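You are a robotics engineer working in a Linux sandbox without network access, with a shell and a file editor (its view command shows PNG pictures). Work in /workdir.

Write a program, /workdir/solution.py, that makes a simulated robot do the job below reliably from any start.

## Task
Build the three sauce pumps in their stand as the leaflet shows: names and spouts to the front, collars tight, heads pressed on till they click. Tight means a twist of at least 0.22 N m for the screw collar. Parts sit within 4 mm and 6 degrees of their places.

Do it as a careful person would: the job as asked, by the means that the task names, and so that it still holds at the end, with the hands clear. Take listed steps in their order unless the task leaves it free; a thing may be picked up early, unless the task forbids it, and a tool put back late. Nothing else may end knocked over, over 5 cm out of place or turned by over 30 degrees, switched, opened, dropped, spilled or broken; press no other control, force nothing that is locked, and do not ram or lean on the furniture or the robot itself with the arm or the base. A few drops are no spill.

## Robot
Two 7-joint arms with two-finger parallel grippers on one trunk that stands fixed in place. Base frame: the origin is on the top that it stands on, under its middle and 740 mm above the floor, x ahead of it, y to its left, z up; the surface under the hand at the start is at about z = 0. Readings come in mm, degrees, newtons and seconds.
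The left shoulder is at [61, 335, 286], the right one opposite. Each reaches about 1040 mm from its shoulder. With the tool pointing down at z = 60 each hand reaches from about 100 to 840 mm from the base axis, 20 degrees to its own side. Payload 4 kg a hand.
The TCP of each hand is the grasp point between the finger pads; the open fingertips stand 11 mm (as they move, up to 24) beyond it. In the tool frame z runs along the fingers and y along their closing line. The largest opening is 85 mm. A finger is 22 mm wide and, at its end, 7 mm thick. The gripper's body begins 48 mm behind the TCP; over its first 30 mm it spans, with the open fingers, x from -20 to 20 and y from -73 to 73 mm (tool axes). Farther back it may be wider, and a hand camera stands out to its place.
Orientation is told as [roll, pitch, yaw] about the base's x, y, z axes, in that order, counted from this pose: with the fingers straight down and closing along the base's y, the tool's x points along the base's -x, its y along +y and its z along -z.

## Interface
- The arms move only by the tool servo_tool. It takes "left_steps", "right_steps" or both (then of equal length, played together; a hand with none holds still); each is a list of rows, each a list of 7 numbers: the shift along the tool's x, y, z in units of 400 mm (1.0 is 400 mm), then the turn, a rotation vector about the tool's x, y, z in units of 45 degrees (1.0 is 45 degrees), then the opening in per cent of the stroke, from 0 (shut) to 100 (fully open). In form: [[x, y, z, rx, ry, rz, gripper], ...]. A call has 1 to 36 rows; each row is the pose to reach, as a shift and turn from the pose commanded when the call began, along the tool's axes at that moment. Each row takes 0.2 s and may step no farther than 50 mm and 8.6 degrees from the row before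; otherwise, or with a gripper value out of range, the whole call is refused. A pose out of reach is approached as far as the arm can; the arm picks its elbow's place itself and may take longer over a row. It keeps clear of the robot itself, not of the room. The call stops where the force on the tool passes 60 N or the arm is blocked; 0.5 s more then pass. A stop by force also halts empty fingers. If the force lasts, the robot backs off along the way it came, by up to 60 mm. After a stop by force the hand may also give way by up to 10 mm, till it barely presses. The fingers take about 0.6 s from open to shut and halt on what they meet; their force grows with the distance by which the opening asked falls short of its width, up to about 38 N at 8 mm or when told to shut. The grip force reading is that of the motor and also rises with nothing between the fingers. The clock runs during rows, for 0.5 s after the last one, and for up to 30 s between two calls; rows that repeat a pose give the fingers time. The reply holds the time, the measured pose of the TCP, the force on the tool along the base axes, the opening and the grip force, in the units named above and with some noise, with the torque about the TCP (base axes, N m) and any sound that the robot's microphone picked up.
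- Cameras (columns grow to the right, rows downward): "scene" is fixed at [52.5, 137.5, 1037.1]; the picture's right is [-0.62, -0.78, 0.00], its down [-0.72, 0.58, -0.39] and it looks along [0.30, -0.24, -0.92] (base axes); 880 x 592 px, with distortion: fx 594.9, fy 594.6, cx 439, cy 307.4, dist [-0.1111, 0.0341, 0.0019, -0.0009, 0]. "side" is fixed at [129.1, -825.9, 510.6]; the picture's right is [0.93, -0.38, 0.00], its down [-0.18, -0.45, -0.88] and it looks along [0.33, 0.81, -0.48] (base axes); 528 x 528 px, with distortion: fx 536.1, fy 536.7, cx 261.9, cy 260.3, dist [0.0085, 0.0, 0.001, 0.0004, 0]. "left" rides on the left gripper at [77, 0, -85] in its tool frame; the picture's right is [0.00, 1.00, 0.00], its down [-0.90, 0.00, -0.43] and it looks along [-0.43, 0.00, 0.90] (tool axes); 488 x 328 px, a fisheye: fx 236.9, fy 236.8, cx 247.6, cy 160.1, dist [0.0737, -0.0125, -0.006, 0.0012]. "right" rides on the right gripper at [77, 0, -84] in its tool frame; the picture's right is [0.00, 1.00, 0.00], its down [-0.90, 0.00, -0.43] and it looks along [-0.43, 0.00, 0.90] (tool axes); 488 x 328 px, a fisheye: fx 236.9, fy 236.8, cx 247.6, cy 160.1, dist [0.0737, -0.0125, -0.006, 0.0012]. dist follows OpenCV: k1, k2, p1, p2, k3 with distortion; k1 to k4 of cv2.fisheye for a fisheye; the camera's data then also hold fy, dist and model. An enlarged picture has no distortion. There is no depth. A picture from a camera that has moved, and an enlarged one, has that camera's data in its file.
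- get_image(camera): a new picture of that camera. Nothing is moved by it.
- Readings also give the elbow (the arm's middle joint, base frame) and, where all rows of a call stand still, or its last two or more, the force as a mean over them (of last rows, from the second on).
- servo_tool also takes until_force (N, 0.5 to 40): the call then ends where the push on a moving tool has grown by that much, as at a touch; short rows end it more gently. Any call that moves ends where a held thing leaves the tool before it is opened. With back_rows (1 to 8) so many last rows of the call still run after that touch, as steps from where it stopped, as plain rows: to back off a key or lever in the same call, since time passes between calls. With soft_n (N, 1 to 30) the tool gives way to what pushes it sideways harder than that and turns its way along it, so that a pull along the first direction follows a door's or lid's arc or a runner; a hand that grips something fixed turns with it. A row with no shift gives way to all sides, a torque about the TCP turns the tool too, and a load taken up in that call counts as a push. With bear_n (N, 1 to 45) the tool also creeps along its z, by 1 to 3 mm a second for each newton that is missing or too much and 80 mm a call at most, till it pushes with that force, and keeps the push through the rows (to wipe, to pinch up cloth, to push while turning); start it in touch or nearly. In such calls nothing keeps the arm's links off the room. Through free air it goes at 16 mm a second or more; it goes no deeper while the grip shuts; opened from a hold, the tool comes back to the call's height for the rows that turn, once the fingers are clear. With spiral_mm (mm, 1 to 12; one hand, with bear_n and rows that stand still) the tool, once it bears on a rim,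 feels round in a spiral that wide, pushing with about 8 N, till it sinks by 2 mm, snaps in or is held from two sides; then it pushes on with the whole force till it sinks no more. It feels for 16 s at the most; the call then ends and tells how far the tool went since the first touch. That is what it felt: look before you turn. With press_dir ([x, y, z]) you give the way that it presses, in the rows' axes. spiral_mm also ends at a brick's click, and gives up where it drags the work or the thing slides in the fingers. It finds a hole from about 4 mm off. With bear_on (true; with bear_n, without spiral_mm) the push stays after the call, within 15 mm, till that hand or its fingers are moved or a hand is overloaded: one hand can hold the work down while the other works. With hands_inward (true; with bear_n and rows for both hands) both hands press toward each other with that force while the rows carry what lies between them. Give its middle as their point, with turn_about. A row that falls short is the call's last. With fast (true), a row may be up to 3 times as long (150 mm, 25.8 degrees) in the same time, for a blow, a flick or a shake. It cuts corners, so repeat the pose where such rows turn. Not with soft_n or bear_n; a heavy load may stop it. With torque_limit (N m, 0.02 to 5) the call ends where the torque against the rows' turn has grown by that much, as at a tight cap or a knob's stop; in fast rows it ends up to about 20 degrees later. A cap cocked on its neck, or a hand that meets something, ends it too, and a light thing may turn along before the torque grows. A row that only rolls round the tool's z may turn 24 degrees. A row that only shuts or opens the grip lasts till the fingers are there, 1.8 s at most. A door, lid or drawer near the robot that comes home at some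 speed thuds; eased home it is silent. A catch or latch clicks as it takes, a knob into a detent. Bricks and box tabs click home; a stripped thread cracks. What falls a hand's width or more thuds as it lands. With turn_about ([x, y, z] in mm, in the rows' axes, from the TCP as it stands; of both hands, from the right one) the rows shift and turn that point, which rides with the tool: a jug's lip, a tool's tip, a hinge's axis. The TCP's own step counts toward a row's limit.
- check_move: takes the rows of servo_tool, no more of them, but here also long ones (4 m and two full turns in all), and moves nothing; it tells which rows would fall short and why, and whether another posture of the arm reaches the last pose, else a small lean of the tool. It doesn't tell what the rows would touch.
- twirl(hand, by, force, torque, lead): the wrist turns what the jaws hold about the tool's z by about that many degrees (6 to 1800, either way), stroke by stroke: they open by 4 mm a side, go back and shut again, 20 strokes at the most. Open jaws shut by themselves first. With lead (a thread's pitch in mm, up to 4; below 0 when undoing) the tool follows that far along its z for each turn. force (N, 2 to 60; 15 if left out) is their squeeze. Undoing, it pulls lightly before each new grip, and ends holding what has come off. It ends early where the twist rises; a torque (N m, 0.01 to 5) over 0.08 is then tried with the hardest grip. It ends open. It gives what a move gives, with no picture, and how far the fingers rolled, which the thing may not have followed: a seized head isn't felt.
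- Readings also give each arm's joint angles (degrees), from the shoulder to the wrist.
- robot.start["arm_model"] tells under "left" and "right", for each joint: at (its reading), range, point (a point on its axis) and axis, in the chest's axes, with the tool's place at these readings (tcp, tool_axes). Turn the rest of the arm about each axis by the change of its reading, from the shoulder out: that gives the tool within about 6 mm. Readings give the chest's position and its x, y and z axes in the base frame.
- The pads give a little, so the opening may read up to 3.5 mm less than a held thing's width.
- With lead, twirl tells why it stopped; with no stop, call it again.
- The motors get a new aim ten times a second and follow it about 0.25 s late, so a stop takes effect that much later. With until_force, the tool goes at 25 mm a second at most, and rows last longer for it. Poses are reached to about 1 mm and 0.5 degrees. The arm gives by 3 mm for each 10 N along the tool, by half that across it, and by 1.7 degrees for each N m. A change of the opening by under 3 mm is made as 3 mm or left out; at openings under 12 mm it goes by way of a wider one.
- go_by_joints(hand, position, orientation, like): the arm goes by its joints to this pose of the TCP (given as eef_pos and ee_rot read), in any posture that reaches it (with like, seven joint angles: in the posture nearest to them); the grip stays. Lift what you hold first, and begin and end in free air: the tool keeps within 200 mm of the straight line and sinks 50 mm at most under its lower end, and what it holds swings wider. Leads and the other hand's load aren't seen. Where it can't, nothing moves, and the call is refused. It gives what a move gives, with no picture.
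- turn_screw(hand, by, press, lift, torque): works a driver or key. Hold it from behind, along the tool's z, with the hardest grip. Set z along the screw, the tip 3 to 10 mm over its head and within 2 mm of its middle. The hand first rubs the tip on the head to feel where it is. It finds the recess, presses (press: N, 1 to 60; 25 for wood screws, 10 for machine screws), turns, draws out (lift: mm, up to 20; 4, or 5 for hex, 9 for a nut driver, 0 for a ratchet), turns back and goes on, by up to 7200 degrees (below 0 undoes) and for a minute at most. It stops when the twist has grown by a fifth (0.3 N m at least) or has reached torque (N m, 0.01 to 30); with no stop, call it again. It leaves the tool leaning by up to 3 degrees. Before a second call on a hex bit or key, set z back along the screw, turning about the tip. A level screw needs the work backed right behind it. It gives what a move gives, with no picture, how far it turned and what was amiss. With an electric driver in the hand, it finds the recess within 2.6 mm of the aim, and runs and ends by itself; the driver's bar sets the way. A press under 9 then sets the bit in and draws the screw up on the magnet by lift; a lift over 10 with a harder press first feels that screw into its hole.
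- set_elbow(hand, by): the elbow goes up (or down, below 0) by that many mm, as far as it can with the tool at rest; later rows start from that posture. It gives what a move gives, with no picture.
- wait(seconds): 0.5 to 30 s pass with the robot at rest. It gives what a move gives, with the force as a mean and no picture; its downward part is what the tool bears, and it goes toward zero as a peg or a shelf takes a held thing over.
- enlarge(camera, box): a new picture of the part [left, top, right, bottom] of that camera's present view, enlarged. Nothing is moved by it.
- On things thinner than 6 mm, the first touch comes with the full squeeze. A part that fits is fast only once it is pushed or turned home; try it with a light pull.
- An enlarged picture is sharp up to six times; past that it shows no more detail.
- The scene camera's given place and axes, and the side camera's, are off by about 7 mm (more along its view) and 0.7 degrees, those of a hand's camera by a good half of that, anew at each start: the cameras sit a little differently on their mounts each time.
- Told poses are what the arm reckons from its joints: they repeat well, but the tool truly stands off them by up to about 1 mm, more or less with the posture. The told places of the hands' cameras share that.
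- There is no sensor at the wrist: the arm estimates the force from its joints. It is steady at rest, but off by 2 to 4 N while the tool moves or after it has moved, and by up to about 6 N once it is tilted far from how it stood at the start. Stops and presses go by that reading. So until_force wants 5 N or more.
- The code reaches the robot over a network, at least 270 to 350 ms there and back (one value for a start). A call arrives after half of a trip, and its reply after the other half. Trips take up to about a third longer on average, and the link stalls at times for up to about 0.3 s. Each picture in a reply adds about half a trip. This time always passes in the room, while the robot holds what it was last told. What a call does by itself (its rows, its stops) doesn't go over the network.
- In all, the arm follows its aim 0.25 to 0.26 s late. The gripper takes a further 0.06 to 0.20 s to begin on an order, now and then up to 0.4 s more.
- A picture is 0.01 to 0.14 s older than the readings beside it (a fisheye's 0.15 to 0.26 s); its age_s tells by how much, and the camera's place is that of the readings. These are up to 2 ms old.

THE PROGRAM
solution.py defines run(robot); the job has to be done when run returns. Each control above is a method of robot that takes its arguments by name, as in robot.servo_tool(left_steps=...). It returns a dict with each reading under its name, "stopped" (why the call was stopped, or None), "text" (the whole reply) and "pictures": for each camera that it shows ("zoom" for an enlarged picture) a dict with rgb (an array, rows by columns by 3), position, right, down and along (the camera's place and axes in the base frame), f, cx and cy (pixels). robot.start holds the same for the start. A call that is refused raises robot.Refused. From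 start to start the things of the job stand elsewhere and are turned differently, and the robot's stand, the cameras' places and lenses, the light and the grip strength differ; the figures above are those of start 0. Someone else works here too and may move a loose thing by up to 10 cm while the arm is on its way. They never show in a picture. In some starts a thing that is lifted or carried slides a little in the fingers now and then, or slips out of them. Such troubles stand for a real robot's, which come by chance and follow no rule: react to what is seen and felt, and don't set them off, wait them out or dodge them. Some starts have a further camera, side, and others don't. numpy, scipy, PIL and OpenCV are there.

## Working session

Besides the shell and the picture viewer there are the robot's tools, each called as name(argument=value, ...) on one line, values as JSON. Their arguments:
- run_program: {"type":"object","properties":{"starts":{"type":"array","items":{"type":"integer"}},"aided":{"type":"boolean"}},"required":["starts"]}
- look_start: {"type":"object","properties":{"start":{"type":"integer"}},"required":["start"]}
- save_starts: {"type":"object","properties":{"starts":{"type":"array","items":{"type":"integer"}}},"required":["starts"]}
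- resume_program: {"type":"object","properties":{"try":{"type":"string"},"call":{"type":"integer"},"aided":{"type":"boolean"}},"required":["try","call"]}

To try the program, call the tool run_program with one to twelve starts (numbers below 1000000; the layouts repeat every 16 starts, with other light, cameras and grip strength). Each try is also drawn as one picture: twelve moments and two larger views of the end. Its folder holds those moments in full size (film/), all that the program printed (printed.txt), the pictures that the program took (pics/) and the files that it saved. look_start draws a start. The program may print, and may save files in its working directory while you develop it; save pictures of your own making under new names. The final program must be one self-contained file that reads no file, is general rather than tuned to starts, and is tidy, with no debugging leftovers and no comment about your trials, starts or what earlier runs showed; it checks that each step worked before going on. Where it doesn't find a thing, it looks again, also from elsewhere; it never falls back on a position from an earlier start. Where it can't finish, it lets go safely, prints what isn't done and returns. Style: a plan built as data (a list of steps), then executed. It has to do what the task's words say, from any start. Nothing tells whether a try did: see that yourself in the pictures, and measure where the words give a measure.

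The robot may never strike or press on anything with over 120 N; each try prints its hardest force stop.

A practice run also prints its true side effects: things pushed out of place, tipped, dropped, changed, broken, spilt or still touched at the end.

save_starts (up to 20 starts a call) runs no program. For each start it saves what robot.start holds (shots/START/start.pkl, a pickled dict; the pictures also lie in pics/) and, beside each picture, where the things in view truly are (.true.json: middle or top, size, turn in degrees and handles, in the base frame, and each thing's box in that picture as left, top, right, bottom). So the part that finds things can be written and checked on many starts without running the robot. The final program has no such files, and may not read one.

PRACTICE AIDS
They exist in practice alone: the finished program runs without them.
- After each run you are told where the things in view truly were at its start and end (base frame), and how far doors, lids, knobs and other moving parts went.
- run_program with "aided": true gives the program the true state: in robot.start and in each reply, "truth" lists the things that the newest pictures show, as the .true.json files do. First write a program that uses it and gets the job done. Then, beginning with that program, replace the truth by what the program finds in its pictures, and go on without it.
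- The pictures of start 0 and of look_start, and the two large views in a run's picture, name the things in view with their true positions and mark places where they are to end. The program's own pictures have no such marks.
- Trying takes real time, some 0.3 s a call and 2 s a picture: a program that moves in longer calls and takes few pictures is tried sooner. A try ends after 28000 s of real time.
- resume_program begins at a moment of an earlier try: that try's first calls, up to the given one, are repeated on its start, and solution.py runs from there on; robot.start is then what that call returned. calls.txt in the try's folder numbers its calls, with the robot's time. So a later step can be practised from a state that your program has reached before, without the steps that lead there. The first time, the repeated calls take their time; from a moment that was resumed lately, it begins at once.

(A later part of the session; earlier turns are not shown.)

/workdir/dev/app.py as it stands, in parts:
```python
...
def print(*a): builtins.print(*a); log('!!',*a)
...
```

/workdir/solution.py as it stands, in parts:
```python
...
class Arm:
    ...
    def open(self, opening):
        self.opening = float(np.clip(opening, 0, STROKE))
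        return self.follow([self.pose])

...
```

```bash
cd /workdir && cat dev/src/c_see.py dev/src/c_sfind.py
```

```text
# -------------------------------------------------------------------------------- seeing

FLAT, UPRIGHT, FREE = (0, 1, 5), (0, 1, 2, 5), (0, 1, 2, 3, 4, 5)


class View:
    """An undistorted picture, with the hand that took it. mount corrects the told camera pose.

    Its tones are the logarithms of brightness, redness and blueness, packed as whole numbers.
    """

    STEPS = np.float32(4096)

    def __init__(self, picture, mount, tool, width):
        self.told, self.mount = np.eye(4), mount
        self.told[:3] = np.array([picture[key] for key in ("right", "down", "along", "position")]).T
        self.f, self.centre = picture["f"], np.array([picture["cx"], picture["cy"]])
        self.tool, self.width = tool, width
        self.hand = [moved(tool, solid.cloud(100)) for solid in gripper(round(width))[5:]]
        self.mask, self.masked_for = None, 0
        self.size = np.array(picture["rgb"].shape[1::-1])
        light = np.log(np.sqrt(cv2.GaussianBlur(np.float32(picture["rgb"]) ** 2, (0, 0), 0.8)) + 30)
        tones = light @ np.float32([[0.33, 2, 0], [0.34, -2, -2], [0.33, 0, 2]])
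        slopes = [cv2.Sobel(tones, -1, dx, 1 - dx, scale=1 / 8) for dx in (1, 0)]
        self.noise = float(np.median(norm(np.dstack(slopes), axis=2))) + 0.002
        self.packed = np.int16(tones * self.STEPS)

    @property
    def pose(self):
        return self.told @ self.mount

    def project(self, points):
        local = moved(inv(self.pose), points)
        return local[..., :2] / np.maximum(local[..., 2:], 1) * self.f + self.centre

    def sample(self, image, pixels):
        pixels = np.float32(pixels).reshape(len(pixels), -1, 2)
        return cv2.remap(image, pixels, None, cv2.INTER_LINEAR, borderMode=cv2.BORDER_REPLICATE)

    def tones(self, pixels):
        return self.sample(self.packed, pixels) / self.STEPS

    def shows(self, points, parts=()):
        """Which points lie in the picture and behind neither the hand nor one of the parts."""
        pixels = self.project(points)
        seen = ((pixels > 3) & (pixels < self.size - 4)).all(1)
        eye = self.pose[:3, 3]
        if seen.any():
            x, y, z = moved(inv(self.tool), points[seen]).T
            between_pads = (np.abs(y) < self.width / 2 + 0.5) & (x > -0.9 * z - 45)
            seen[seen] = between_pads | (self.sample(self.clear(), pixels[seen])[:, 0] > 0)
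        for part in parts:
            local = inv(part.pose)
            for solid in part.solids:
                if seen.any() and not solid.hollow:
                    seen[seen] = ~solid.hides(moved(local, points[seen]), moved(local, eye))
        return seen

    def clear(self):
        """A mask of the picture without the hand."""
        if np.abs(self.mount - self.masked_for).max() > 0.5:
            self.mask, self.masked_for = np.ones(self.size[::-1], np.uint8), self.mount.copy()
            for corners in self.hand:
                hull = cv2.convexHull(np.int32(self.project(corners)))
                cv2.fillConvexPoly(self.mask, hull, 0)
                cv2.polylines(self.mask, [hull], True, 0, int(self.f / 50) + 1)
        return self.mask

    def edges(self, part, parts, step):
        """The part's visible edge points, their picture normals, and pixels per mm of shift."""
        eye = moved(inv(part.pose), self.pose[:3, 3])
        found = [solid.edges(eye, step) for solid in part.solids if solid.drawn]
        points = moved(part.pose, np.vstack([points for points, _ in found]))
        tangents = np.vstack([tangents for _, tangents in found]) @ part.pose[:3, :3].T
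        seen = self.shows(points, {part, *parts})
        points, tangents = points[seen], tangents[seen]
        pixels = self.project(points)
        normals = unit(self.project(points + 0.1 * tangents) - pixels)[:, ::-1] * [1, -1]
        gains = ((self.project(points[:, None] + 0.1 * np.eye(3)) - pixels[:, None])
                 * normals[:, None]).sum(2) * 10
        return points, pixels, normals, gains

    def match(self, pixels, normals, reach):
        """For each edge point, the offset to the best picture edge within reach, and its merit."""
        steps = np.linspace(-1, 1, 25)
        line = pixels[:, None] + (steps[:, None] * (normals * reach[:, None])[:, None])
        forth, aside = 0.8 * normals[:, None], 0.8 * normals[:, None, ::-1] * [1, -1]
        a, b, c, d = (self.tones(line + i * forth + j * aside) for i in (1, -1) for j in (1, -1))
        across, along = norm(a + b - c - d, axis=2) / 3.2, norm(a - b + c - d, axis=2) / 3.2
        merit = across ** 2 / (across ** 2 + 6 * along ** 2 + (2 * self.noise) ** 2)
        linear = across * np.exp(0.6 * (a + b + c + d)[..., 0])
        before, here, after = linear[:, :-2], linear[:, 1:-1], linear[:, 2:]
        peaks = (here > before) & (here >= after)
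        best = np.argmax(peaks * (merit * across ** 0.3 * np.exp(-1.5 * steps ** 2))[:, 1:-1], axis=1)
        pick = np.arange(len(best)), best
        fraction = 0.5 * (before - after)[pick] / np.minimum((before - 2 * here + after)[pick], -1e-9)
        return ((steps[best + 1] + np.clip(fraction, -0.5, 0.5) / 12) * reach,
                (peaks * merit[:, 1:-1])[pick])


def fit(parts, views, others=(), reaches=(4, 2.5, 1.5, 1, 1), freedom=FLAT, axes=None, mount=None):
    """Moves parts (and a camera's mount, if given) till their edges lie on the pictures' edges.

    The parts move in the given degrees of freedom of `axes`, or else of a level frame at
    their middle. Each part's score is the share of its visible edges that the pictures show.
    """
    count = 6 * len(parts) + 6
    for reach in reaches:
        free = [6 * i + j for i in range(len(parts)) for j in freedom]
        if mount is not None:
            free += range(count - 6, count if reach < 5 else count - 3)
        normal, pull = np.eye(count) * 0.3, np.zeros(count)
        pivots = [frame(*part.cloud(100).mean(0)) if axes is None else axes for part in parts]
        for i, (part, pivot) in enumerate(zip(parts, pivots)):
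            met = total = 0.0
            for view in views:
                points, pixels, normals, gains = view.edges(part, [*parts, *others], step_for(part))
                if len(points) < 8:
                    continue
                scale = norm(gains, axis=1)
                span = np.maximum(reach * scale, 2.5)
                offsets, merit = view.match(pixels, normals, span)
                rows = np.zeros((len(points), count))
                rows[:, 6 * i:6 * i + 6] = leverage(pivot, points, gains)
                if view.mount is mount:
                    rows[:, -6:] = -leverage(view.pose, points, gains)
                weights = merit / (1 + (offsets / (0.35 * span)) ** 2) / (1 + (0.3 * scale) ** 2)
                normal += (rows.T * weights) @ rows
                pull += (rows.T * weights) @ offsets
                met += (scale * merit * np.exp(-(offsets / (1.2 + 0.5 * scale)) ** 2)).sum()
                total += scale.sum()
            part.score = met / (total + 10)
        change = np.zeros(count)
        change[free] = np.linalg.solve(normal[np.ix_(free, free)], pull[free])
        for i, (part, pivot) in enumerate(zip(parts, pivots)):
            pose = pivot @ twist(change[6 * i:6 * i + 6]) @ inv(pivot) @ part.pose
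            part.pose = pose @ frame(yaw=-yaw_of(inv(part.pose) @ pose)) if part.kind in ROUND else pose
        if mount is not None:
            mount[:] = mount @ twist(change[-6:])


def leverage(pivot, points, gains):
    """Pixels that edge points move for each mm and degree of motion in a pivot's axes."""
    turns = np.radians(np.cross(points - pivot[:3, 3], gains))
    return np.hstack([gains @ pivot[:3, :3], turns @ pivot[:3, :3]])


def step_for(part):
    return float(np.clip(round(max(solid.half_y for solid in part.solids) / 14), 1, 6))


def best_fit(part, views, others, starts, allowed=bool, **options):
    """A copy of the part, fitted from the best of several starting poses."""
    copies = [replace(part, pose=start) for start in starts]
    for copy in copies:
        fit([copy], views, [other for other in others if other is not part], **options)
    return max(copies, key=lambda copy: copy.score * allowed(copy))


def near(pose, spread):
    return [frame(x, y) @ pose for x, y in spread * np.array([[0, 0], [1, 0], [-1, 0], [0, 1], [0, -1]])]


def all_near(pose, spread, step=1.2):
    return [frame(x, y) @ pose for x, y in itertools.product(np.arange(-spread, spread + 0.1, step), repeat=2)]


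def calibrate(mount, parts, views):
    """Finds how a camera truly sits on its hand, from views of the same parts all round."""
    results = []
    for shift in np.vstack([np.zeros(3), np.diag([5, 5, 8]), np.diag([-5, -5, -8])]):
        mount[:], copies = frame(*shift), [replace(part) for part in parts]
        fit(copies, views, reaches=(16, 12, 12, 8, 8, 6, 4, 3, 2, 1.5, 1, 1), mount=mount)
        results.append((sum(copy.score for copy in copies), mount.copy(), copies))
    _, mount[:], copies = max(results, key=lambda result: result[0])
    for part, copy in zip(parts, copies):
        part.pose = copy.pose if copy.score > 0.4 else part.pose


@dataclass(frozen=True)
class Stock:
    """How many of a kind the kit has, and what tells one from the things round it."""
    count: int
    cell: float
    score: float
    light: tuple = (-9, 9)


STOCK = {"pan": Stock(1, 3, 0.3, (-9, -0.15)), "crock": Stock(3, 1.5, 0.3), "barrel rack": Stock(1, 3, 0.35),
         "full rack": Stock(1, 3, 0.28), "collar": Stock(3, 1.5, 0.36, (-9, -0.2)),
         "barrel": Stock(3, 1.5, 0.34, (-0.35, 9)), "head": Stock(3, 1.5, 0.34, (-9, -0.2)),
         "plunger": Stock(3, 1.0, 0.34, (-0.35, 9))}
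SAUCES = {"steak": (-0.47, 0.1, -0.05), "chili": (-0.4, 0.63, 0.05), "mustard": (-0.15, 0.05, -0.65)}
RACKED, NAME_BAND = 5.0, (28, 54)


def find(kind, sweep, known, rests=(frame(),)):
    """Parts of a kind that a sweep shows and that aren't known yet, the clearest first."""
    stock, found = STOCK[kind], []
    leaflets = [part for part in known if part.kind == "leaflet"]
    candidates = [best_fit(part, sweep.views, [other for other in known if part.share_in(other) == 0],
                           look_alikes(part), reaches=(4, 2, 2))
                  for rest in rests for part in sweep.search(kind, rest, stock.count + 5)]
    for part in sorted(candidates, key=lambda part: -part.score):
        part.tone = tint(part, sweep.views, known)
        if is_likely(part, [*known, *found]) and not any(lies_behind(part, leaflet) for leaflet in leaflets):
            part.name = min(SAUCES, key=lambda sauce: norm(part.tone - SAUCES[sauce])) if kind == "crock" else kind
            found.append(part)
    return found


def look_alikes(part):
    """A part's pose and those it may be mistaken for: a lying plunger's length is all one, but for its stem."""
    if part.kind != "plunger" or lean_of(part.pose) < 60:
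        return [part.pose]
    return [part.pose @ frame(z=shift) @ flip for shift in (0, 8, -8) for flip in (frame(), frame(z=50, roll=180))]


def is_likely(part, known):
    """Whether a fitted part is clear enough, as light as its kind, and in a place of its own."""
    stock = STOCK[part.kind]
    return (part.score > stock.score and stock.light[0] < part.tone[0] < stock.light[1]
            and all(part.share_in(other) + other.share_in(part) < 0.3 for other in known))


def find_at(part, views, known, poses):
    """Copies of a part that the views show at or near some poses."""
    copies = [best_fit(part, views, known, near(pose, 4), freedom=UPRIGHT) for pose in poses]
    return [copy for copy in copies if copy.score > 0.5 and is_likely(replace(copy, tone=tint(copy, views, known)), [])]


def likeness_map(part, views, known, corner, cell):
    """For a block of cells over the table, how well the views agree that a part's tone is there."""
    votes, counts = np.zeros((2, 91, 91, 30))
    for view, level in itertools.product(views, range(votes.shape[2])):
        spots = corner + cell * np.insert(np.indices(votes.shape[:2]).reshape(2, -1).T, 2, level, axis=1)
        seen = view.shows(spots, known)
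        if seen.sum() > 300:
            tones = view.tones(view.project(spots))[:, 0]
            unlike = norm((tones - np.median(tones[seen], axis=0) - part.tone) * [0.6, 1, 1], axis=1)
            votes[..., level] += (seen * np.exp(-(unlike / 0.3) ** 2)).reshape(votes.shape[:2])
            counts[..., level] += seen.reshape(votes.shape[:2])
    return (votes / (counts + 1)) ** 2


def find_fallen(part, views, known, room):
    """Copies of a part that has come to rest anyhow near where it was: found by its tone, then by its edges."""
    cell, corner = 4.0, np.r_[part.pose[:2, 3] - 180, 2]
    likeness = likeness_map(part, views, known, corner, cell)
    blobs = ndimage.gaussian_filter(likeness, 2, mode="constant")
    spots = corner + cell * np.argwhere((blobs == ndimage.maximum_filter(blobs, 9)) & (blobs > 0.01))
    spots = sorted(spots[room.fall(spots[:, None]) < 60],
                   key=lambda spot: -blobs[tuple(np.int32((spot - corner) / cell))])
    surface, random, found = cloud_of(part.solids, 6), np.random.default_rng(0), []
    for spot in spots[:3]:
        poses = np.tile(np.eye(4), (4000, 1, 1))
        poses[:, :3, :3] = Rotation.random(len(poses), random).as_matrix()
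        poses[:, :3, 3] = random.normal(spot, 8, (len(poses), 3)) - poses[:, :3, :3] @ surface.mean(0)
        clouds = np.array([moved(pose, surface) for pose in poses])
        falls = np.outer(room.fall(clouds), [0, 0, 1])
        poses[:, :3, 3] -= falls
        merit = ndimage.map_coordinates(likeness, ((clouds - falls[:, None] - corner) / cell).T, order=1).mean(0)
        found.append(best_fit(part, views, known, poses[np.argsort(-merit)[:40]], freedom=FREE,
                              allowed=lambda copy: abs(room.fall(copy.cloud(3))) < 6, reaches=(9, 7, 5, 4, 3, 2, 1.5)))
    return [copy for copy in found if abs(room.fall(copy.cloud(3))) < 6
            and is_likely(replace(copy, tone=tint(copy, views, known)), known)]


def lies_behind(part, leaflet):
    x, y = (inv(leaflet.pose) @ part.pose)[:2, 3]
    return x < (0 if abs(y) < leaflet.solids[0].half_y else -Room.WALL_DEPTH)


def find_stand(views, centre=(400, -200), half=700):
    """The stand: pale, and bluer than the table all over. Its pockets alone would fit either way round."""
    stands = [Part("stand", found.pose @ flip, name="stand")
              for found in Sweep(views, centre, half, 4).search("stand", frame(), 4)
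              for flip in (frame(), frame(2 * POCKET_X, yaw=180))]
    for stand in stands:
        fit([stand], views, reaches=(8, 5, 3, 2))
    return max(stands, key=lambda stand: stand.score + 0.5 * tint(stand, views)[2])


def find_leaflet(stand, views):
    """The leaflet, which leans back behind the stand. Its panels alone would also fit a column aside."""
    starts = [frame(stand.pose[0, 3] + x, stand.pose[1, 3] + y, yaw=180)
              for x in (80, 105, 130, 155) for y in (-75, -45, -15, 15, 45, 75)]
    leaflet = best_fit(Part("leaflet", None, name="leaflet"), views, [stand], starts, reaches=(20, 12, 7, 4))
    for shifts in ((-COLUMN, 0, COLUMN), (-7, 0, 7)):
        starts = [leaflet.pose @ frame(x, y, yaw=yaw) for x in (-6, 0, 6) for y in shifts for yaw in (-2, 0, 2)]
        leaflet = best_fit(leaflet, views, [stand], starts, reaches=(10, 6, 4, 3, 2))
    return leaflet


def find_kit(stand, views):
    """Everything of the kit that the views show round the stand."""
    kit = [stand, find_leaflet(stand, views)]
    sweeps = {cell: Sweep(views, stand.pose[:2, 3] - [30, 0], 540, cell) for cell in (1.5, 3)}
    for kind, stock in STOCK.items():
        for part in find(kind, sweeps[stock.cell], kit) if kind != "plunger" else ():
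            if sum(other.name == part.name for other in kit) < (1 if kind == "crock" else stock.count):
                kit.append(part)
    for rack in [part for part in kit if part.kind == "full rack"]:
        rack.kind = rack.name = "plunger rack"
        kit += [Part("plunger", rack.pose @ frame(0, y, RACKED), 0.5, "plunger") for y in (-66, 0, 66)]
    return kit


def lettering(face, view, parts):
    """How strongly a crock's face, given as the crock's frame turned to it, shows upright strokes."""
    grid = np.stack(np.meshgrid(28.0, np.arange(-19, 19, 0.4), np.arange(*NAME_BAND, 0.8)), -1)[:, 0]
    points = moved(face, grid)
    if view.shows(points[::4, ::3].reshape(-1, 3), parts).mean() < 0.7:
        return np.nan
    patch = cv2.GaussianBlur(view.tones(view.project(points)), (0, 0), 1.2)
    return float(np.median(np.abs(patch[3:] - patch[:-3]).sum(2).max(1)))
```

```bash
cd /workdir && python - <<'E'
import ast,re,collections
src=open('solution.py').read(); t=ast.parse(src)
words=collections.Counter(re.findall(r'[A-Za-z_]\w*',src))
defs=[n.name for n in ast.walk(t) if isinstance(n,(ast.FunctionDef,ast.ClassDef))]+[n.id for n in ast.walk(t) if isinstance(n,ast.Name) and isinstance(n.ctx,ast.Store)]+[n.attr for n in ast.walk(t) if isinstance(n,ast.Attribute) and isinstance(n.ctx,ast.Store)]
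print('defined once, never used:',sorted({d for d in defs if words[d]==1}))
import builtins,symtable
top=set(dir(builtins))|{s.get_name() for s in symtable.symtable(src,'s','exec').get_symbols() if s.is_assigned() or s.is_imported() or s.is_namespace()}
def walk(tb):
    for s in tb.get_symbols():
        if s.is_global() and s.get_name() not in top: print('undefined',s.get_name(),tb.get_name())
    for c in tb.get_children(): walk(c)
walk(symtable.symtable(src,'s','exec'))
for f in ast.walk(t):
    if isinstance(f,ast.FunctionDef):
        st={n.id for n in ast.walk(f) if isinstance(n,ast.Name) and isinstance(n.ctx,ast.Store)}|{a.arg for a in f.args.args}
        ld={n.id for n in ast.walk(f) if isinstance(n,ast.Name) and isinstance(n.ctx,ast.Load)}
        u=st-ld-{'_','self'}
        if u: print('unused in',f.name,u)
E
grep -n "#" solution.py | grep -v "# ---" | cut -c1-150; grep -n "truth\|open(\"\|open('\|start [0-9]" solution.py; md5sum solution.py
```

```text
defined once, never used: ['__str__', 'run']
666:UPPER_ARM_LEAN = 12.0  # an upper arm that stands steeper than this tends to twist in long moves
1147:# How each kind of part can lie on the table, and how a head is let go so that it tips over toward its foot.
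1157:# How a part can shift between the pads: degrees of freedom, slides, swings, and by how much its fit must be better.
1164:ASIDE, HEIGHT, ANGLE = 3.8, 2.8, 5.0  # how far a part may be from its seat
1476:    # Picking up
1632:    # Setting down
1725:    # Making fast
1787:    # Checking
8abfcf0013590aef05e511d78c0dbb75  solution.py
```

run_program(starts=[116,117,118,119,120,121,122,123])

```text
start 116: the program ran to its end; ended at 1448 s after 630 calls; force stops 0; side effects: none; picture: runs/029_start116/film.png
truly, at the start (base frame, mm): pump stand middle [380.0, -45.0, 13.0], turned -97.0 degrees; steak crock middle [437.0, 248.0, 39.0], turned 113.0 degrees; pump barrel middle [148.0, -401.0, 45.0], turned 137.0 degrees; pump plunger middle [285.0, -328.0, 30.0], turned -86.0 degrees; chili crock middle [122.0, -71.0, 39.0], turned -173.0 degrees; pump barrel middle [438.0, -429.0, 47.0], turned 10.0 degrees; pump plunger middle [350.0, -323.0, 30.0], turned -86.0 degrees; mustard crock middle [552.0, 278.0, 39.0], turned 170.0 degrees; pump barrel middle [233.0, -387.0, 45.0], turned 71.0 degrees; pump plunger middle [416.0, -318.0, 30.0], turned -86.0 degrees; drip pan middle [222.0, -53.0, 9.0], turned -100.0 degrees; screw collar middle [411.0, 163.0, 9.0], turned -107.0 degrees; pump head middle [186.0, -220.0, 11.0], turned -81.0 degrees; screw collar middle [115.0, 47.0, 9.0], turned -165.0 degrees; pump head middle [295.0, -258.0, 11.0], turned -94.0 degrees; screw collar middle [297.0, 202.0, 9.0], turned -122.0 degrees
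truly, at the end (base frame, mm): pump stand middle [380.0, -45.0, 13.0], turned -97.0 degrees; steak crock middle [418.0, 39.0, 47.0], turned -97.0 degrees; pump barrel middle [395.0, -134.0, 63.0], turned 71.0 degrees; pump plunger middle [395.0, -134.0, 113.0], turned -53.0 degrees; chili crock middle [406.0, -48.0, 47.0], turned -97.0 degrees; pump barrel middle [407.0, -48.0, 63.0], turned -39.0 degrees; pump plunger middle [406.0, -48.0, 113.0], turned 38.0 degrees; mustard crock middle [395.0, -135.0, 47.0], turned -97.0 degrees; pump barrel middle [417.0, 39.0, 63.0], turned 34.0 degrees; pump plunger middle [417.0, 40.0, 113.0], turned 53.0 degrees; drip pan middle [341.0, -41.0, 15.0], turned -98.0 degrees; screw collar middle [418.0, 39.0, 84.0], turned 176.0 degrees; pump head middle [371.0, -131.0, 141.0], turned -97.0 degrees; screw collar middle [395.0, -135.0, 84.0], turned 101.0 degrees; pump head middle [382.0, -45.0, 141.0], turned -97.0 degrees; screw collar middle [406.0, -48.0, 84.0], turned 145.0 degrees
chili crock: its name can't be made out where it stood
chili barrel: it is not where it was
All three pumps are built.

start 117: the program ran to its end; ended at 1586 s after 664 calls; force stops 0; side effects: none; picture: runs/029_start117/film.png
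truly, at the start (base frame, mm): pump stand middle [448.0, 25.0, 13.0], turned -87.0 degrees; steak crock middle [235.0, 305.0, 39.0], turned 170.0 degrees; pump barrel middle [642.0, -322.0, 45.0], turned 108.0 degrees; pump plunger middle [336.0, -158.0, 30.0], turned -91.0 degrees; chili crock middle [492.0, 307.0, 39.0], turned 67.0 degrees; pump barrel middle [308.0, 26.0, 45.0], turned 59.0 degrees; pump plunger middle [402.0, -159.0, 30.0], turned -91.0 degrees; mustard crock middle [665.0, 267.0, 39.0], turned -140.0 degrees; pump barrel middle [528.0, -286.0, 45.0], turned -122.0 degrees; pump plunger middle [468.0, -160.0, 30.0], turned -91.0 degrees; drip pan middle [150.0, -4.0, 9.0], turned 88.0 degrees; screw collar middle [400.0, 338.0, 9.0], turned -69.0 degrees; pump head middle [219.0, -229.0, 11.0], turned -47.0 degrees; screw collar middle [260.0, 176.0, 9.0], turned -65.0 degrees; pump head middle [316.0, -88.0, 11.0], turned -62.0 degrees; screw collar middle [429.0, 227.0, 9.0], turned -91.0 degrees
truly, at the end (base frame, mm): pump stand middle [448.0, 25.0, 13.0], turned -87.0 degrees; steak crock middle [469.0, 114.0, 47.0], turned -86.0 degrees; pump barrel middle [478.0, -62.0, 63.0], turned 7.0 degrees; pump plunger middle [478.0, -62.0, 113.0], turned -102.0 degrees; chili crock middle [474.0, 26.0, 47.0], turned -86.0 degrees; pump barrel middle [470.0, 115.0, 63.0], turned 170.0 degrees; pump plunger middle [473.0, 26.0, 113.0], turned -72.0 degrees; mustard crock middle [477.0, -62.0, 47.0], turned -87.0 degrees; pump barrel middle [473.0, 26.0, 63.0], turned -56.0 degrees; pump plunger middle [470.0, 115.0, 113.0], turned -27.0 degrees; drip pan middle [411.0, 22.0, 15.0], turned -87.0 degrees; screw collar middle [477.0, -62.0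, 84.0], turned -147.0 degrees; pump head middle [454.0, -62.0, 141.0], turned -89.0 degrees; screw collar middle [474.0, 26.0, 84.0], turned -26.0 degrees; pump head middle [446.0, 114.0, 141.0], turned -88.0 degrees; screw collar middle [469.0, 114.0, 84.0], turned 7.0 degrees
drip pan: it sits 2 mm aside, 6 mm high and 0 degrees off
drip pan: the fingers did not close on it
drip pan: it lies otherwise than it seemed
drip pan: the fingers did not close on it
drip pan: the fingers did not close on it
drip pan: the fingers did not close on it
drip pan: the fingers did not close on it
drip pan: the fingers did not close on it
Not done: drip pan

start 118: the program ran to its end; ended at 1514 s after 689 calls; force stops 0; side effects: none; picture: runs/029_start118/film.png
truly, at the start (base frame, mm): pump stand middle [448.0, 30.0, 13.0], turned -92.0 degrees; steak crock middle [491.0, 289.0, 39.0], turned -29.0 degrees; pump barrel middle [287.0, -300.0, 45.0], turned -29.0 degrees; pump plunger middle [390.0, -270.0, 30.0], turned -92.0 degrees; chili crock middle [151.0, 79.0, 39.0], turned 88.0 degrees; pump barrel middle [669.0, -284.0, 45.0], turned -138.0 degrees; pump plunger middle [456.0, -273.0, 30.0], turned -92.0 degrees; mustard crock middle [194.0, 314.0, 39.0], turned 122.0 degrees; pump barrel middle [169.0, -363.0, 45.0], turned -33.0 degrees; pump plunger middle [522.0, -275.0, 30.0], turned -92.0 degrees; drip pan middle [268.0, 26.0, 9.0], turned -69.0 degrees; screw collar middle [378.0, 300.0, 9.0], turned -83.0 degrees; pump head middle [244.0, -169.0, 11.0], turned -100.0 degrees; screw collar middle [404.0, 214.0, 9.0], turned -78.0 degrees; pump head middle [380.0, -151.0, 11.0], turned -99.0 degrees; screw collar middle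 [293.0, 234.0, 9.0], turned -92.0 degrees
truly, at the end (base frame, mm): pump stand middle [448.0, 30.0, 13.0], turned -92.0 degrees; steak crock middle [477.0, 118.0, 47.0], turned -91.0 degrees; pump barrel middle [477.0, 118.0, 63.0], turned 120.0 degrees; pump plunger middle [475.0, 29.0, 113.0], turned 42.0 degrees; chili crock middle [474.0, 29.0, 47.0], turned -91.0 degrees; pump barrel middle [474.0, 29.0, 63.0], turned -69.0 degrees; pump plunger middle [477.0, 118.0, 113.0], turned 44.0 degrees; mustard crock middle [471.0, -58.0, 47.0], turned -91.0 degrees; pump barrel middle [471.0, -57.0, 63.0], turned 163.0 degrees; pump plunger middle [471.0, -57.0, 113.0], turned -122.0 degrees; drip pan middle [408.0, 33.0, 15.0], turned 88.0 degrees; screw collar middle [471.0, -58.0, 84.0], turned -172.0 degrees; pump head middle [447.0, -56.0, 142.0], turned -93.0 degrees; screw collar middle [477.0, 118.0, 84.0], turned -180.0 degrees; pump head middle [453.0, 119.0, 141.0], turned -91.0 degrees; screw collar middle [474.0, 29.0, 84.0], turned -166.0 degrees
steak crock: it is not where it was
All three pumps are built.

start 119: the program ran to its end; ended at 1354 s after 607 calls; force stops 0; side effects: none; picture: runs/029_start119/film.png
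truly, at the start (base frame, mm): pump stand middle [376.0, -459.0, 13.0], turned -89.0 degrees; steak crock middle [466.0, -113.0, 39.0], turned 70.0 degrees; pump barrel middle [137.0, -446.0, 45.0], turned 2.0 degrees; pump plunger middle [289.0, -733.0, 30.0], turned -92.0 degrees; chili crock middle [333.0, -274.0, 39.0], turned -79.0 degrees; pump barrel middle [198.0, -773.0, 45.0], turned 55.0 degrees; pump plunger middle [355.0, -735.0, 30.0], turned -92.0 degrees; mustard crock middle [427.0, -250.0, 39.0], turned -54.0 degrees; pump barrel middle [519.0, -807.0, 45.0], turned -27.0 degrees; pump plunger middle [421.0, -737.0, 30.0], turned -92.0 degrees; drip pan middle [231.0, -481.0, 9.0], turned -87.0 degrees; screw collar middle [332.0, -139.0, 9.0], turned -102.0 degrees; pump head middle [221.0, -660.0, 11.0], turned -107.0 degrees; screw collar middle [226.0, -243.0, 9.0], turned -96.0 degrees; pump head middle [328.0, -639.0, 11.0], turned -73.0 degrees; screw collar middle [141.0, -228.0, 9.0], turned -66.0 degrees
truly, at the end (base frame, mm): pump stand middle [376.0, -459.0, 13.0], turned -88.0 degrees; steak crock middle [399.0, -371.0, 47.0], turned -88.0 degrees; pump barrel middle [399.0, -371.0, 63.0], turned 82.0 degrees; pump plunger middle [404.0, -547.0, 113.0], turned -28.0 degrees; chili crock middle [401.0, -458.0, 47.0], turned -88.0 degrees; pump barrel middle [402.0, -458.0, 63.0], turned -4.0 degrees; pump plunger middle [399.0, -371.0, 113.0], turned -14.0 degrees; mustard crock middle [404.0, -546.0, 47.0], turned -88.0 degrees; pump barrel middle [404.0, -547.0, 63.0], turned -115.0 degrees; pump plunger middle [401.0, -458.0, 113.0], turned -14.0 degrees; drip pan middle [337.0, -461.0, 15.0], turned -89.0 degrees; screw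 collar middle [401.0, -458.0, 84.0], turned 130.0 degrees; pump head middle [380.0, -547.0, 141.0], turned -89.0 degrees; screw collar middle [399.0, -371.0, 84.0], turned -27.0 degrees; pump head middle [376.0, -371.0, 142.0], turned -89.0 degrees; screw collar middle [404.0, -546.0, 84.0], turned -12.0 degrees
All three pumps are built.

start 120: the program ran to its end; ended at 1374 s after 600 calls; force stops 0; side effects: none; picture: runs/029_start120/film.png
truly, at the start (base frame, mm): pump stand middle [415.0, -524.0, 13.0], turned -90.0 degrees; steak crock middle [542.0, -153.0, 39.0], turned 96.0 degrees; pump barrel middle [266.0, -864.0, 45.0], turned 65.0 degrees; pump plunger middle [396.0, -793.0, 30.0], turned -89.0 degrees; chili crock middle [157.0, -394.0, 39.0], turned -80.0 degrees; pump barrel middle [209.0, -708.0, 45.0], turned 63.0 degrees; pump plunger middle [462.0, -792.0, 30.0], turned -89.0 degrees; mustard crock middle [469.0, -321.0, 39.0], turned -53.0 degrees; pump barrel middle [330.0, -905.0, 45.0], turned 14.0 degrees; pump plunger middle [528.0, -791.0, 30.0], turned -89.0 degrees; drip pan middle [208.0, -546.0, 9.0], turned -134.0 degrees; screw collar middle [338.0, -292.0, 9.0], turned -180.0 degrees; pump head middle [324.0, -758.0, 11.0], turned -1.0 degrees; screw collar middle [304.0, -369.0, 9.0], turned 86.0 degrees; pump head middle [407.0, -712.0, 11.0], turned 62.0 degrees; screw collar middle [337.0, -189.0, 9.0], turned 63.0 degrees
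truly, at the end (base frame, mm): pump stand middle [415.0, -524.0, 13.0], turned -90.0 degrees; steak crock middle [442.0, -436.0, 47.0], turned -90.0 degrees; pump barrel middle [440.0, -524.0, 63.0], turned -6.0 degrees; pump plunger middle [442.0, -436.0, 113.0], turned -15.0 degrees; chili crock middle [441.0, -524.0, 47.0], turned -90.0 degrees; pump barrel middle [441.0, -436.0, 63.0], turned 47.0 degrees; pump plunger middle [440.0, -524.0, 113.0], turned -31.0 degrees; mustard crock middle [441.0, -612.0, 47.0], turned -90.0 degrees; pump barrel middle [441.0, -612.0, 63.0], turned 164.0 degrees; pump plunger middle [440.0, -613.0, 113.0], turned 164.0 degrees; drip pan middle [377.0, -523.0, 15.0], turned 90.0 degrees; screw collar middle [441.0, -524.0, 84.0], turned -57.0 degrees; pump head middle [416.0, -612.0, 141.0], turned -90.0 degrees; screw collar middle [442.0, -436.0, 84.0], turned -87.0 degrees; pump head middle [418.0, -435.0, 142.0], turned -90.0 degrees; screw collar middle [441.0, -612.0, 84.0], turned -145.0 degrees
chili crock: its name can't be made out where it stood
All three pumps are built.

start 121: the program ran to its end; ended at 1315 s after 594 calls; force stops 0; side effects: none; picture: runs/029_start121/film.png
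truly, at the start (base frame, mm): pump stand middle [455.0, -472.0, 13.0], turned -90.0 degrees; steak crock middle [567.0, -68.0, 39.0], turned -115.0 degrees; pump barrel middle [127.0, -656.0, 45.0], turned -28.0 degrees; pump plunger middle [322.0, -701.0, 30.0], turned -92.0 degrees; chili crock middle [450.0, -243.0, 39.0], turned -86.0 degrees; pump barrel middle [599.0, -759.0, 45.0], turned 24.0 degrees; pump plunger middle [388.0, -704.0, 30.0], turned -92.0 degrees; mustard crock middle [563.0, -180.0, 39.0], turned -156.0 degrees; pump barrel middle [518.0, -749.0, 45.0], turned -159.0 degrees; pump plunger middle [454.0, -706.0, 30.0], turned -92.0 degrees; drip pan middle [216.0, -473.0, 9.0], turned 32.0 degrees; screw collar middle [384.0, -106.0, 9.0], turned -117.0 degrees; pump head middle [237.0, -651.0, 11.0], turned -115.0 degrees; screw collar middle [333.0, -277.0, 9.0], turned 108.0 degrees; pump head middle [372.0, -640.0, 11.0], turned -94.0 degrees; screw collar middle [191.0, -242.0, 9.0], turned -102.0 degrees
truly, at the end (base frame, mm): pump stand middle [455.0, -472.0, 13.0], turned -90.0 degrees; steak crock middle [482.0, -384.0, 47.0], turned -89.0 degrees; pump barrel middle [482.0, -559.0, 63.0], turned -92.0 degrees; pump plunger middle [481.0, -559.0, 113.0], turned -30.0 degrees; chili crock middle [482.0, -472.0, 47.0], turned -90.0 degrees; pump barrel middle [482.0, -472.0, 63.0], turned -82.0 degrees; pump plunger middle [482.0, -472.0, 113.0], turned -75.0 degrees; mustard crock middle [482.0, -560.0, 47.0], turned -90.0 degrees; pump barrel middle [482.0, -383.0, 63.0], turned 127.0 degrees; pump plunger middle [481.0, -384.0, 113.0], turned 0.0 degrees; drip pan middle [416.0, -471.0, 15.0], turned 90.0 degrees;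 screw collar middle [482.0, -560.0, 84.0], turned 35.0 degrees; pump head middle [457.0, -559.0, 141.0], turned -91.0 degrees; screw collar middle [482.0, -384.0, 84.0], turned 9.0 degrees; pump head middle [458.0, -472.0, 141.0], turned -91.0 degrees; screw collar middle [482.0, -472.0, 84.0], turned -20.0 degrees
All three pumps are built.

start 122: the program ran to its end; ended at 1461 s after 643 calls; force stops 0; side effects: none; picture: runs/029_start122/film.png
truly, at the start (base frame, mm): pump stand middle [395.0, -400.0, 13.0], turned -94.0 degrees; steak crock middle [484.0, -87.0, 39.0], turned -54.0 degrees; pump barrel middle [245.0, -490.0, 45.0], turned -66.0 degrees; pump plunger middle [340.0, -689.0, 30.0], turned -86.0 degrees; chili crock middle [387.0, -200.0, 39.0], turned -69.0 degrees; pump barrel middle [346.0, -805.0, 45.0], turned 72.0 degrees; pump plunger middle [405.0, -684.0, 30.0], turned -86.0 degrees; mustard crock middle [355.0, -30.0, 39.0], turned -166.0 degrees; pump barrel middle [606.0, -728.0, 45.0], turned -90.0 degrees; pump plunger middle [471.0, -679.0, 30.0], turned -86.0 degrees; drip pan middle [172.0, -403.0, 9.0], turned 93.0 degrees; screw collar middle [387.0, -119.0, 9.0], turned -72.0 degrees; pump head middle [245.0, -585.0, 11.0], turned 27.0 degrees; screw collar middle [255.0, -233.0, 9.0], turned 27.0 degrees; pump head middle [328.0, -593.0, 11.0], turned -73.0 degrees; screw collar middle [156.0, -136.0, 9.0], turned -56.0 degrees
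truly, at the end (base frame, mm): pump stand middle [395.0, -400.0, 13.0], turned -94.0 degrees; steak crock middle [427.0, -314.0, 47.0], turned -94.0 degrees; pump barrel middle [427.0, -314.0, 63.0], turned -25.0 degrees; pump plunger middle [414.0, -490.0, 113.0], turned -19.0 degrees; chili crock middle [421.0, -402.0, 47.0], turned -93.0 degrees; pump barrel middle [415.0, -490.0, 63.0], turned -29.0 degrees; pump plunger middle [427.0, -314.0, 114.0], turned -4.0 degrees; mustard crock middle [415.0, -490.0, 47.0], turned -94.0 degrees; pump barrel middle [420.0, -403.0, 63.0], turned 52.0 degrees; pump plunger middle [420.0, -403.0, 114.0], turned -4.0 degrees; drip pan middle [356.0, -396.0, 15.0], turned 85.0 degrees; screw collar middle [421.0, -402.0, 84.0], turned -7.0 degrees; pump head middle [390.0, -489.0, 141.0], turned -93.0 degrees; screw collar middle [427.0, -314.0, 84.0], turned 164.0 degrees; pump head middle [403.0, -312.0, 141.0], turned -94.0 degrees; screw collar middle [415.0, -490.0, 84.0], turned -174.0 degrees
chili collar: it slipped from the fingers
All three pumps are built.

start 123: the program ran to its end; ended at 1405 s after 618 calls; force stops 0; side effects: none; picture: runs/029_start123/film.png
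truly, at the start (base frame, mm): pump stand middle [418.0, -26.0, 13.0], turned -88.0 degrees; steak crock middle [242.0, 370.0, 39.0], turned 150.0 degrees; pump barrel middle [278.0, -286.0, 45.0], turned -161.0 degrees; pump plunger middle [345.0, -291.0, 30.0], turned -88.0 degrees; chili crock middle [376.0, 191.0, 39.0], turned -114.0 degrees; pump barrel middle [620.0, -363.0, 45.0], turned -63.0 degrees; pump plunger middle [411.0, -288.0, 30.0], turned -88.0 degrees; mustard crock middle [478.0, 168.0, 39.0], turned 83.0 degrees; pump barrel middle [601.0, -277.0, 45.0], turned -66.0 degrees; pump plunger middle [477.0, -285.0, 30.0], turned -88.0 degrees; drip pan middle [172.0, -50.0, 9.0], turned -62.0 degrees; screw collar middle [432.0, 293.0, 9.0], turned -38.0 degrees; pump head middle [273.0, -202.0, 11.0], turned -85.0 degrees; screw collar middle [188.0, 126.0, 9.0], turned -66.0 degrees; pump head middle [399.0, -211.0, 11.0], turned -96.0 degrees; screw collar middle [258.0, 266.0, 9.0], turned -75.0 degrees
truly, at the end (base frame, mm): pump stand middle [417.0, -26.0, 13.0], turned -88.0 degrees; steak crock middle [441.0, 63.0, 47.0], turned -87.0 degrees; pump barrel middle [441.0, 63.0, 63.0], turned 140.0 degrees; pump plunger middle [444.0, -113.0, 113.0], turned -134.0 degrees; chili crock middle [443.0, -26.0, 47.0], turned -88.0 degrees; pump barrel middle [445.0, -113.0, 63.0], turned -152.0 degrees; pump plunger middle [442.0, 63.0, 113.0], turned -133.0 degrees; mustard crock middle [445.0, -113.0, 47.0], turned -88.0 degrees; pump barrel middle [443.0, -26.0, 63.0], turned 72.0 degrees; pump plunger middle [443.0, -25.0, 113.0], turned -149.0 degrees; drip pan middle [378.0, -28.0, 15.0], turned 92.0 degrees; screw collar middle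 [443.0, -26.0, 84.0], turned -64.0 degrees; pump head middle [420.0, -113.0, 141.0], turned -89.0 degrees; screw collar middle [441.0, 63.0, 84.0], turned -178.0 degrees; pump head middle [418.0, 63.0, 141.0], turned -89.0 degrees; screw collar middle [445.0, -113.0, 84.0], turned -147.0 degrees
All three pumps are built.
```

```bash
cd /workdir/runs/029_start117 && ls pics | grep png | tail -26 | tr '\n' ' '; echo; tail -95 calls.txt | awk '{printf "%s:%s ", $1, substr($4,1,3)}'; echo; cat pics/$(ls pics | grep json | tail -1) | head -c 700; cat ../../dev/mont.py; sed -n 12,60p ../../dev/off.py
```

```text
574_zoom.png 576_zoom.png 582_zoom.png 584_zoom.png 601_zoom.png 603_zoom.png 605_zoom.png 607_zoom.png 617_zoom.png 619_zoom.png 627_zoom.png 629_zoom.png 634_zoom.png 636_zoom.png 649_zoom.png 651_zoom.png 653_zoom.png 655_zoom.png 665_zoom.png 667_zoom.png 680_zoom.png 682_zoom.png 694_zoom.png 696_zoom.png 707_zoom.png 709_zoom.png 
570:enl 571:ser 572:ser 573:ser 574:ser 575:ser 576:ser 577:ser 578:enl 579:ser 580:enl 581:ser 582:ser 583:ser 584:ser 585:enl 586:ser 587:enl 588:ser 589:ser 590:ser 591:ser 592:ser 593:ser 594:ser 595:ser 596:set 597:ser 598:set 599:enl 600:ser 601:enl 602:ser 603:enl 604:ser 605:enl 606:ser 607:ser 608:ser 609:ser 610:ser 611:ser 612:ser 613:ser 614:ser 615:enl 616:ser 617:enl 618:ser 619:ser 620:ser 621:ser 622:ser 623:ser 624:ser 625:ser 626:ser 627:ser 628:set 629:enl 630:ser 631:enl 632:ser 633:ser 634:ser 635:ser 636:ser 637:ser 638:ser 639:ser 640:set 641:ser 642:set 643:enl 644:ser 645:enl 646:ser 647:ser 648:ser 649:ser 650:ser 651:ser 652:ser 653:ser 654:ser 655:enl 656:ser 657:enl 658:ser 659:ser 660:ser 661:ser 662:ser 663:ser 664:ser 
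{"position": [398.7, -95.9, 185.8], "right": [-0.9988, -0.0481, 0.0021], "down": [-0.0427, 0.9036, 0.4264], "along": [-0.0224, 0.4257, -0.9045], "f": 321.4, "cx": 316.8, "cy": 220.3, "age_s": 0.232}import sys, cv2, numpy as np
def mont(files,out,cols=2,w=None):
    ims=[cv2.imread(f) if isinstance(f,str) else f for f in files]
    if w: ims=[cv2.resize(i,(w,int(i.shape[0]*w/i.shape[1])),interpolation=cv2.INTER_AREA if w<i.shape[1] else cv2.INTER_CUBIC) for i in ims]
    H=max(i.shape[0] for i in ims); W=max(i.shape[1] for i in ims)
    rows=(len(ims)+cols-1)//cols
    M=np.zeros((rows*H,cols*W,3),np.uint8)
    for k,i in enumerate(ims): M[k//cols*H:k//cols*H+i.shape[0],k%cols*W:k%cols*W+i.shape[1]]=i
    cv2.imwrite(out,M)
if __name__=='__main__':
    mont(sys.argv[4:],sys.argv[1],int(sys.argv[2]),int(sys.argv[3]) or None)
        pts,px,n,g=view.edges(p,[*parts,*others],step_for(p))
        for u in px: cv2.circle(im,tuple(np.int32(((u+0.5)*up-0.5)*16)),12,(0,255,0),-1,cv2.LINE_AA,4)
    return im
KN={'pump stand':'stand','pump barrel':'barrel','pump plunger':'plunger','screw collar':'collar','pump head':'head','drip pan':'pan'}
def from_truth(t):
    k=KN.get(t['name'],'crock' if 'crock' in t['name'] else None)
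    if k is None: return None
    T=frame(t['centre'][0],t['centre'][1],t['foot_top_z'][0],t['yaw']-90)
    if k=='head': T=T@frame(-24)
    p=Part(k,T); p.name=t['name']; p.tilt=t['tilt']; return p
def truth_parts(tr): return [p for p in map(from_truth,tr) if p]
def load(path,tags=None):
    d=pickle.load(open(path,'rb'))
    mounts={'left':np.eye(4),'right':np.eye(4)}
    vs=[]
    for v in d['views']:
        if v['side'] not in mounts or 'dist' in v['pic'] and v['pic']['dist'] is not None: continue
        if tags and v['tag'] not in tags: continue
        w=View(v['pic'],mounts[v['side']],v['tool'],v['width']); w.rgb=v['pic']['rgb']; w.side=v['side']; w.tag=v['tag']; w.truth=v.get('truth'); vs.append(w)
    return vs,mounts,truth_parts(d['truth'])
def pp(p): return '%s xyz %s yaw %.1f lean %.1f score %.2f'%(p.kind,p.pose[:3,3],yaw_of(p.pose),lean_of(p.pose),p.score)
def pinhole(p,f=200,size=(900,640)):
    K=np.array([[p['f'],0,p['cx']],[0,p['fy'],p['cy']],[0,0,1]]); K2=np.array([[f,0,size[0]/2],[0,f,size[1]/2],[0,0,1.]])
    if p['model']=='fisheye': m=cv2.fisheye.initUndistortRectifyMap(K,np.array(p['dist']),np.eye(3),K2,size,cv2.CV_32FC1)
    else: m=cv2.initUndistortRectifyMap(K,np.array(p['dist']),np.eye(3),K2,size,cv2.CV_32FC1)
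    q={k:v for k,v in p.items() if k not in('dist','model')}
    q.update(rgb=cv2.remap(p['rgb'],m[0],m[1],cv2.INTER_CUBIC),f=f,cx=size[0]/2,cy=size[1]/2); return q
def load2(run):
    d=pickle.load(open(glob.glob(f'/workdir/runs/{run}/data.pkl')[0],'rb'))
    return d['views']
def mk(v):
    p=dict(v['pic']); p['rgb']=cv2.imdecode(p['rgb'],1)
    w=View(p,v['mount'].copy(),v['tool'],v['width']); w.rgb=p['rgb']; w.truth=v['truth']; w.tag=v['tag']; w.n=v['n']
    w.kit=[Part(k,T.copy(),0.5,n) for k,n,T in v['kit']]; return w
def raw(w,size=380):
    im=cv2.resize(w.rgb[:,:,::-1],(size,size),interpolation=cv2.INTER_AREA if w.rgb.shape[0]>size else cv2.INTER_CUBIC)
    cv2.putText(im,'%d %s'%(w.n,w.tag.split('/')[-1]),(3,14),0,0.45,(0,255,255),1); return im
```

```bash
cd /workdir/runs/029_start117/pics && python ../../../dev/mont.py ../../../dev/o.png 3 520 601_zoom.png 603_zoom.png 605_zoom.png 607_zoom.png 617_zoom.png 619_zoom.png; for n in 601 603 605 607 617 619; do cat ${n}_zoom.json | cut -c1-200; echo; done; sed -n 530,570p ../calls.txt | awk '{printf "%s:%s ", $1, substr($4,1,3)}'
```

```text
{"position": [555.8, -78.4, 273.9], "right": [-0.2067, -0.9785, 0.0043], "down": [-0.8829, 0.1884, 0.4301], "along": [-0.4217, 0.0851, -0.9027], "f": 1032.6, "cx": 258.3, "cy": 112.1, "age_s": 0.213}

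{"position": [496.4, -66.8, 293.8], "right": [-0.2087, -0.978, -0.003], "down": [-0.8838, 0.1873, 0.4287], "along": [-0.4187, 0.0921, -0.9034], "f": 887.0, "cx": 254.6, "cy": 464.9, "age_s": 0.221}

{"position": [167.3, -66.4, 176.0], "right": [-0.9994, 0.0361, -0.0056], "down": [0.0303, 0.9038, 0.4269], "along": [0.0204, 0.4265, -0.9043], "f": 325.1, "cx": 196.1, "cy": 295.1, "age_s": 0.234}

{"position": [165.0, -126.7, 161.3], "right": [-0.9992, 0.0403, 0.0009], "down": [0.0369, 0.9028, 0.4286], "along": [0.0165, 0.4282, -0.9035], "f": 333.8, "cx": 193.9, "cy": 222.7, "age_s": 0.208}

{"position": [359.3, 82.4, 270.0], "right": [0.9986, 0.0531, 0.0036], "down": [0.0463, -0.899, 0.4355], "along": [0.0263, -0.4347, -0.9002], "f": 357.6, "cx": 73.9, "cy": 352.9, "age_s": 0.221}

{"position": [361.1, 141.6, 157.7], "right": [0.9986, 0.0524, 0.0047], "down": [0.0453, -0.9017, 0.43], "along": [0.0268, -0.4292, -0.9028], "f": 263.7, "cx": 177.7, "cy": 212.3, "age_s": 0.222}

530:ser 531:ser 532:ser 533:ser 534:enl 535:ser 536:enl 537:ser 538:ser 539:ser 540:ser 541:ser 542:ser 543:ser 544:ser 545:ser 546:ser 547:ser 548:ser 549:ser 550:ser 551:ser 552:ser 553:enl 554:ser 555:enl 556:ser 557:enl 558:ser 559:enl 560:ser 561:ser 562:ser 563:ser 564:ser 565:ser 566:ser 567:set 568:enl 569:ser 570:enl 
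```

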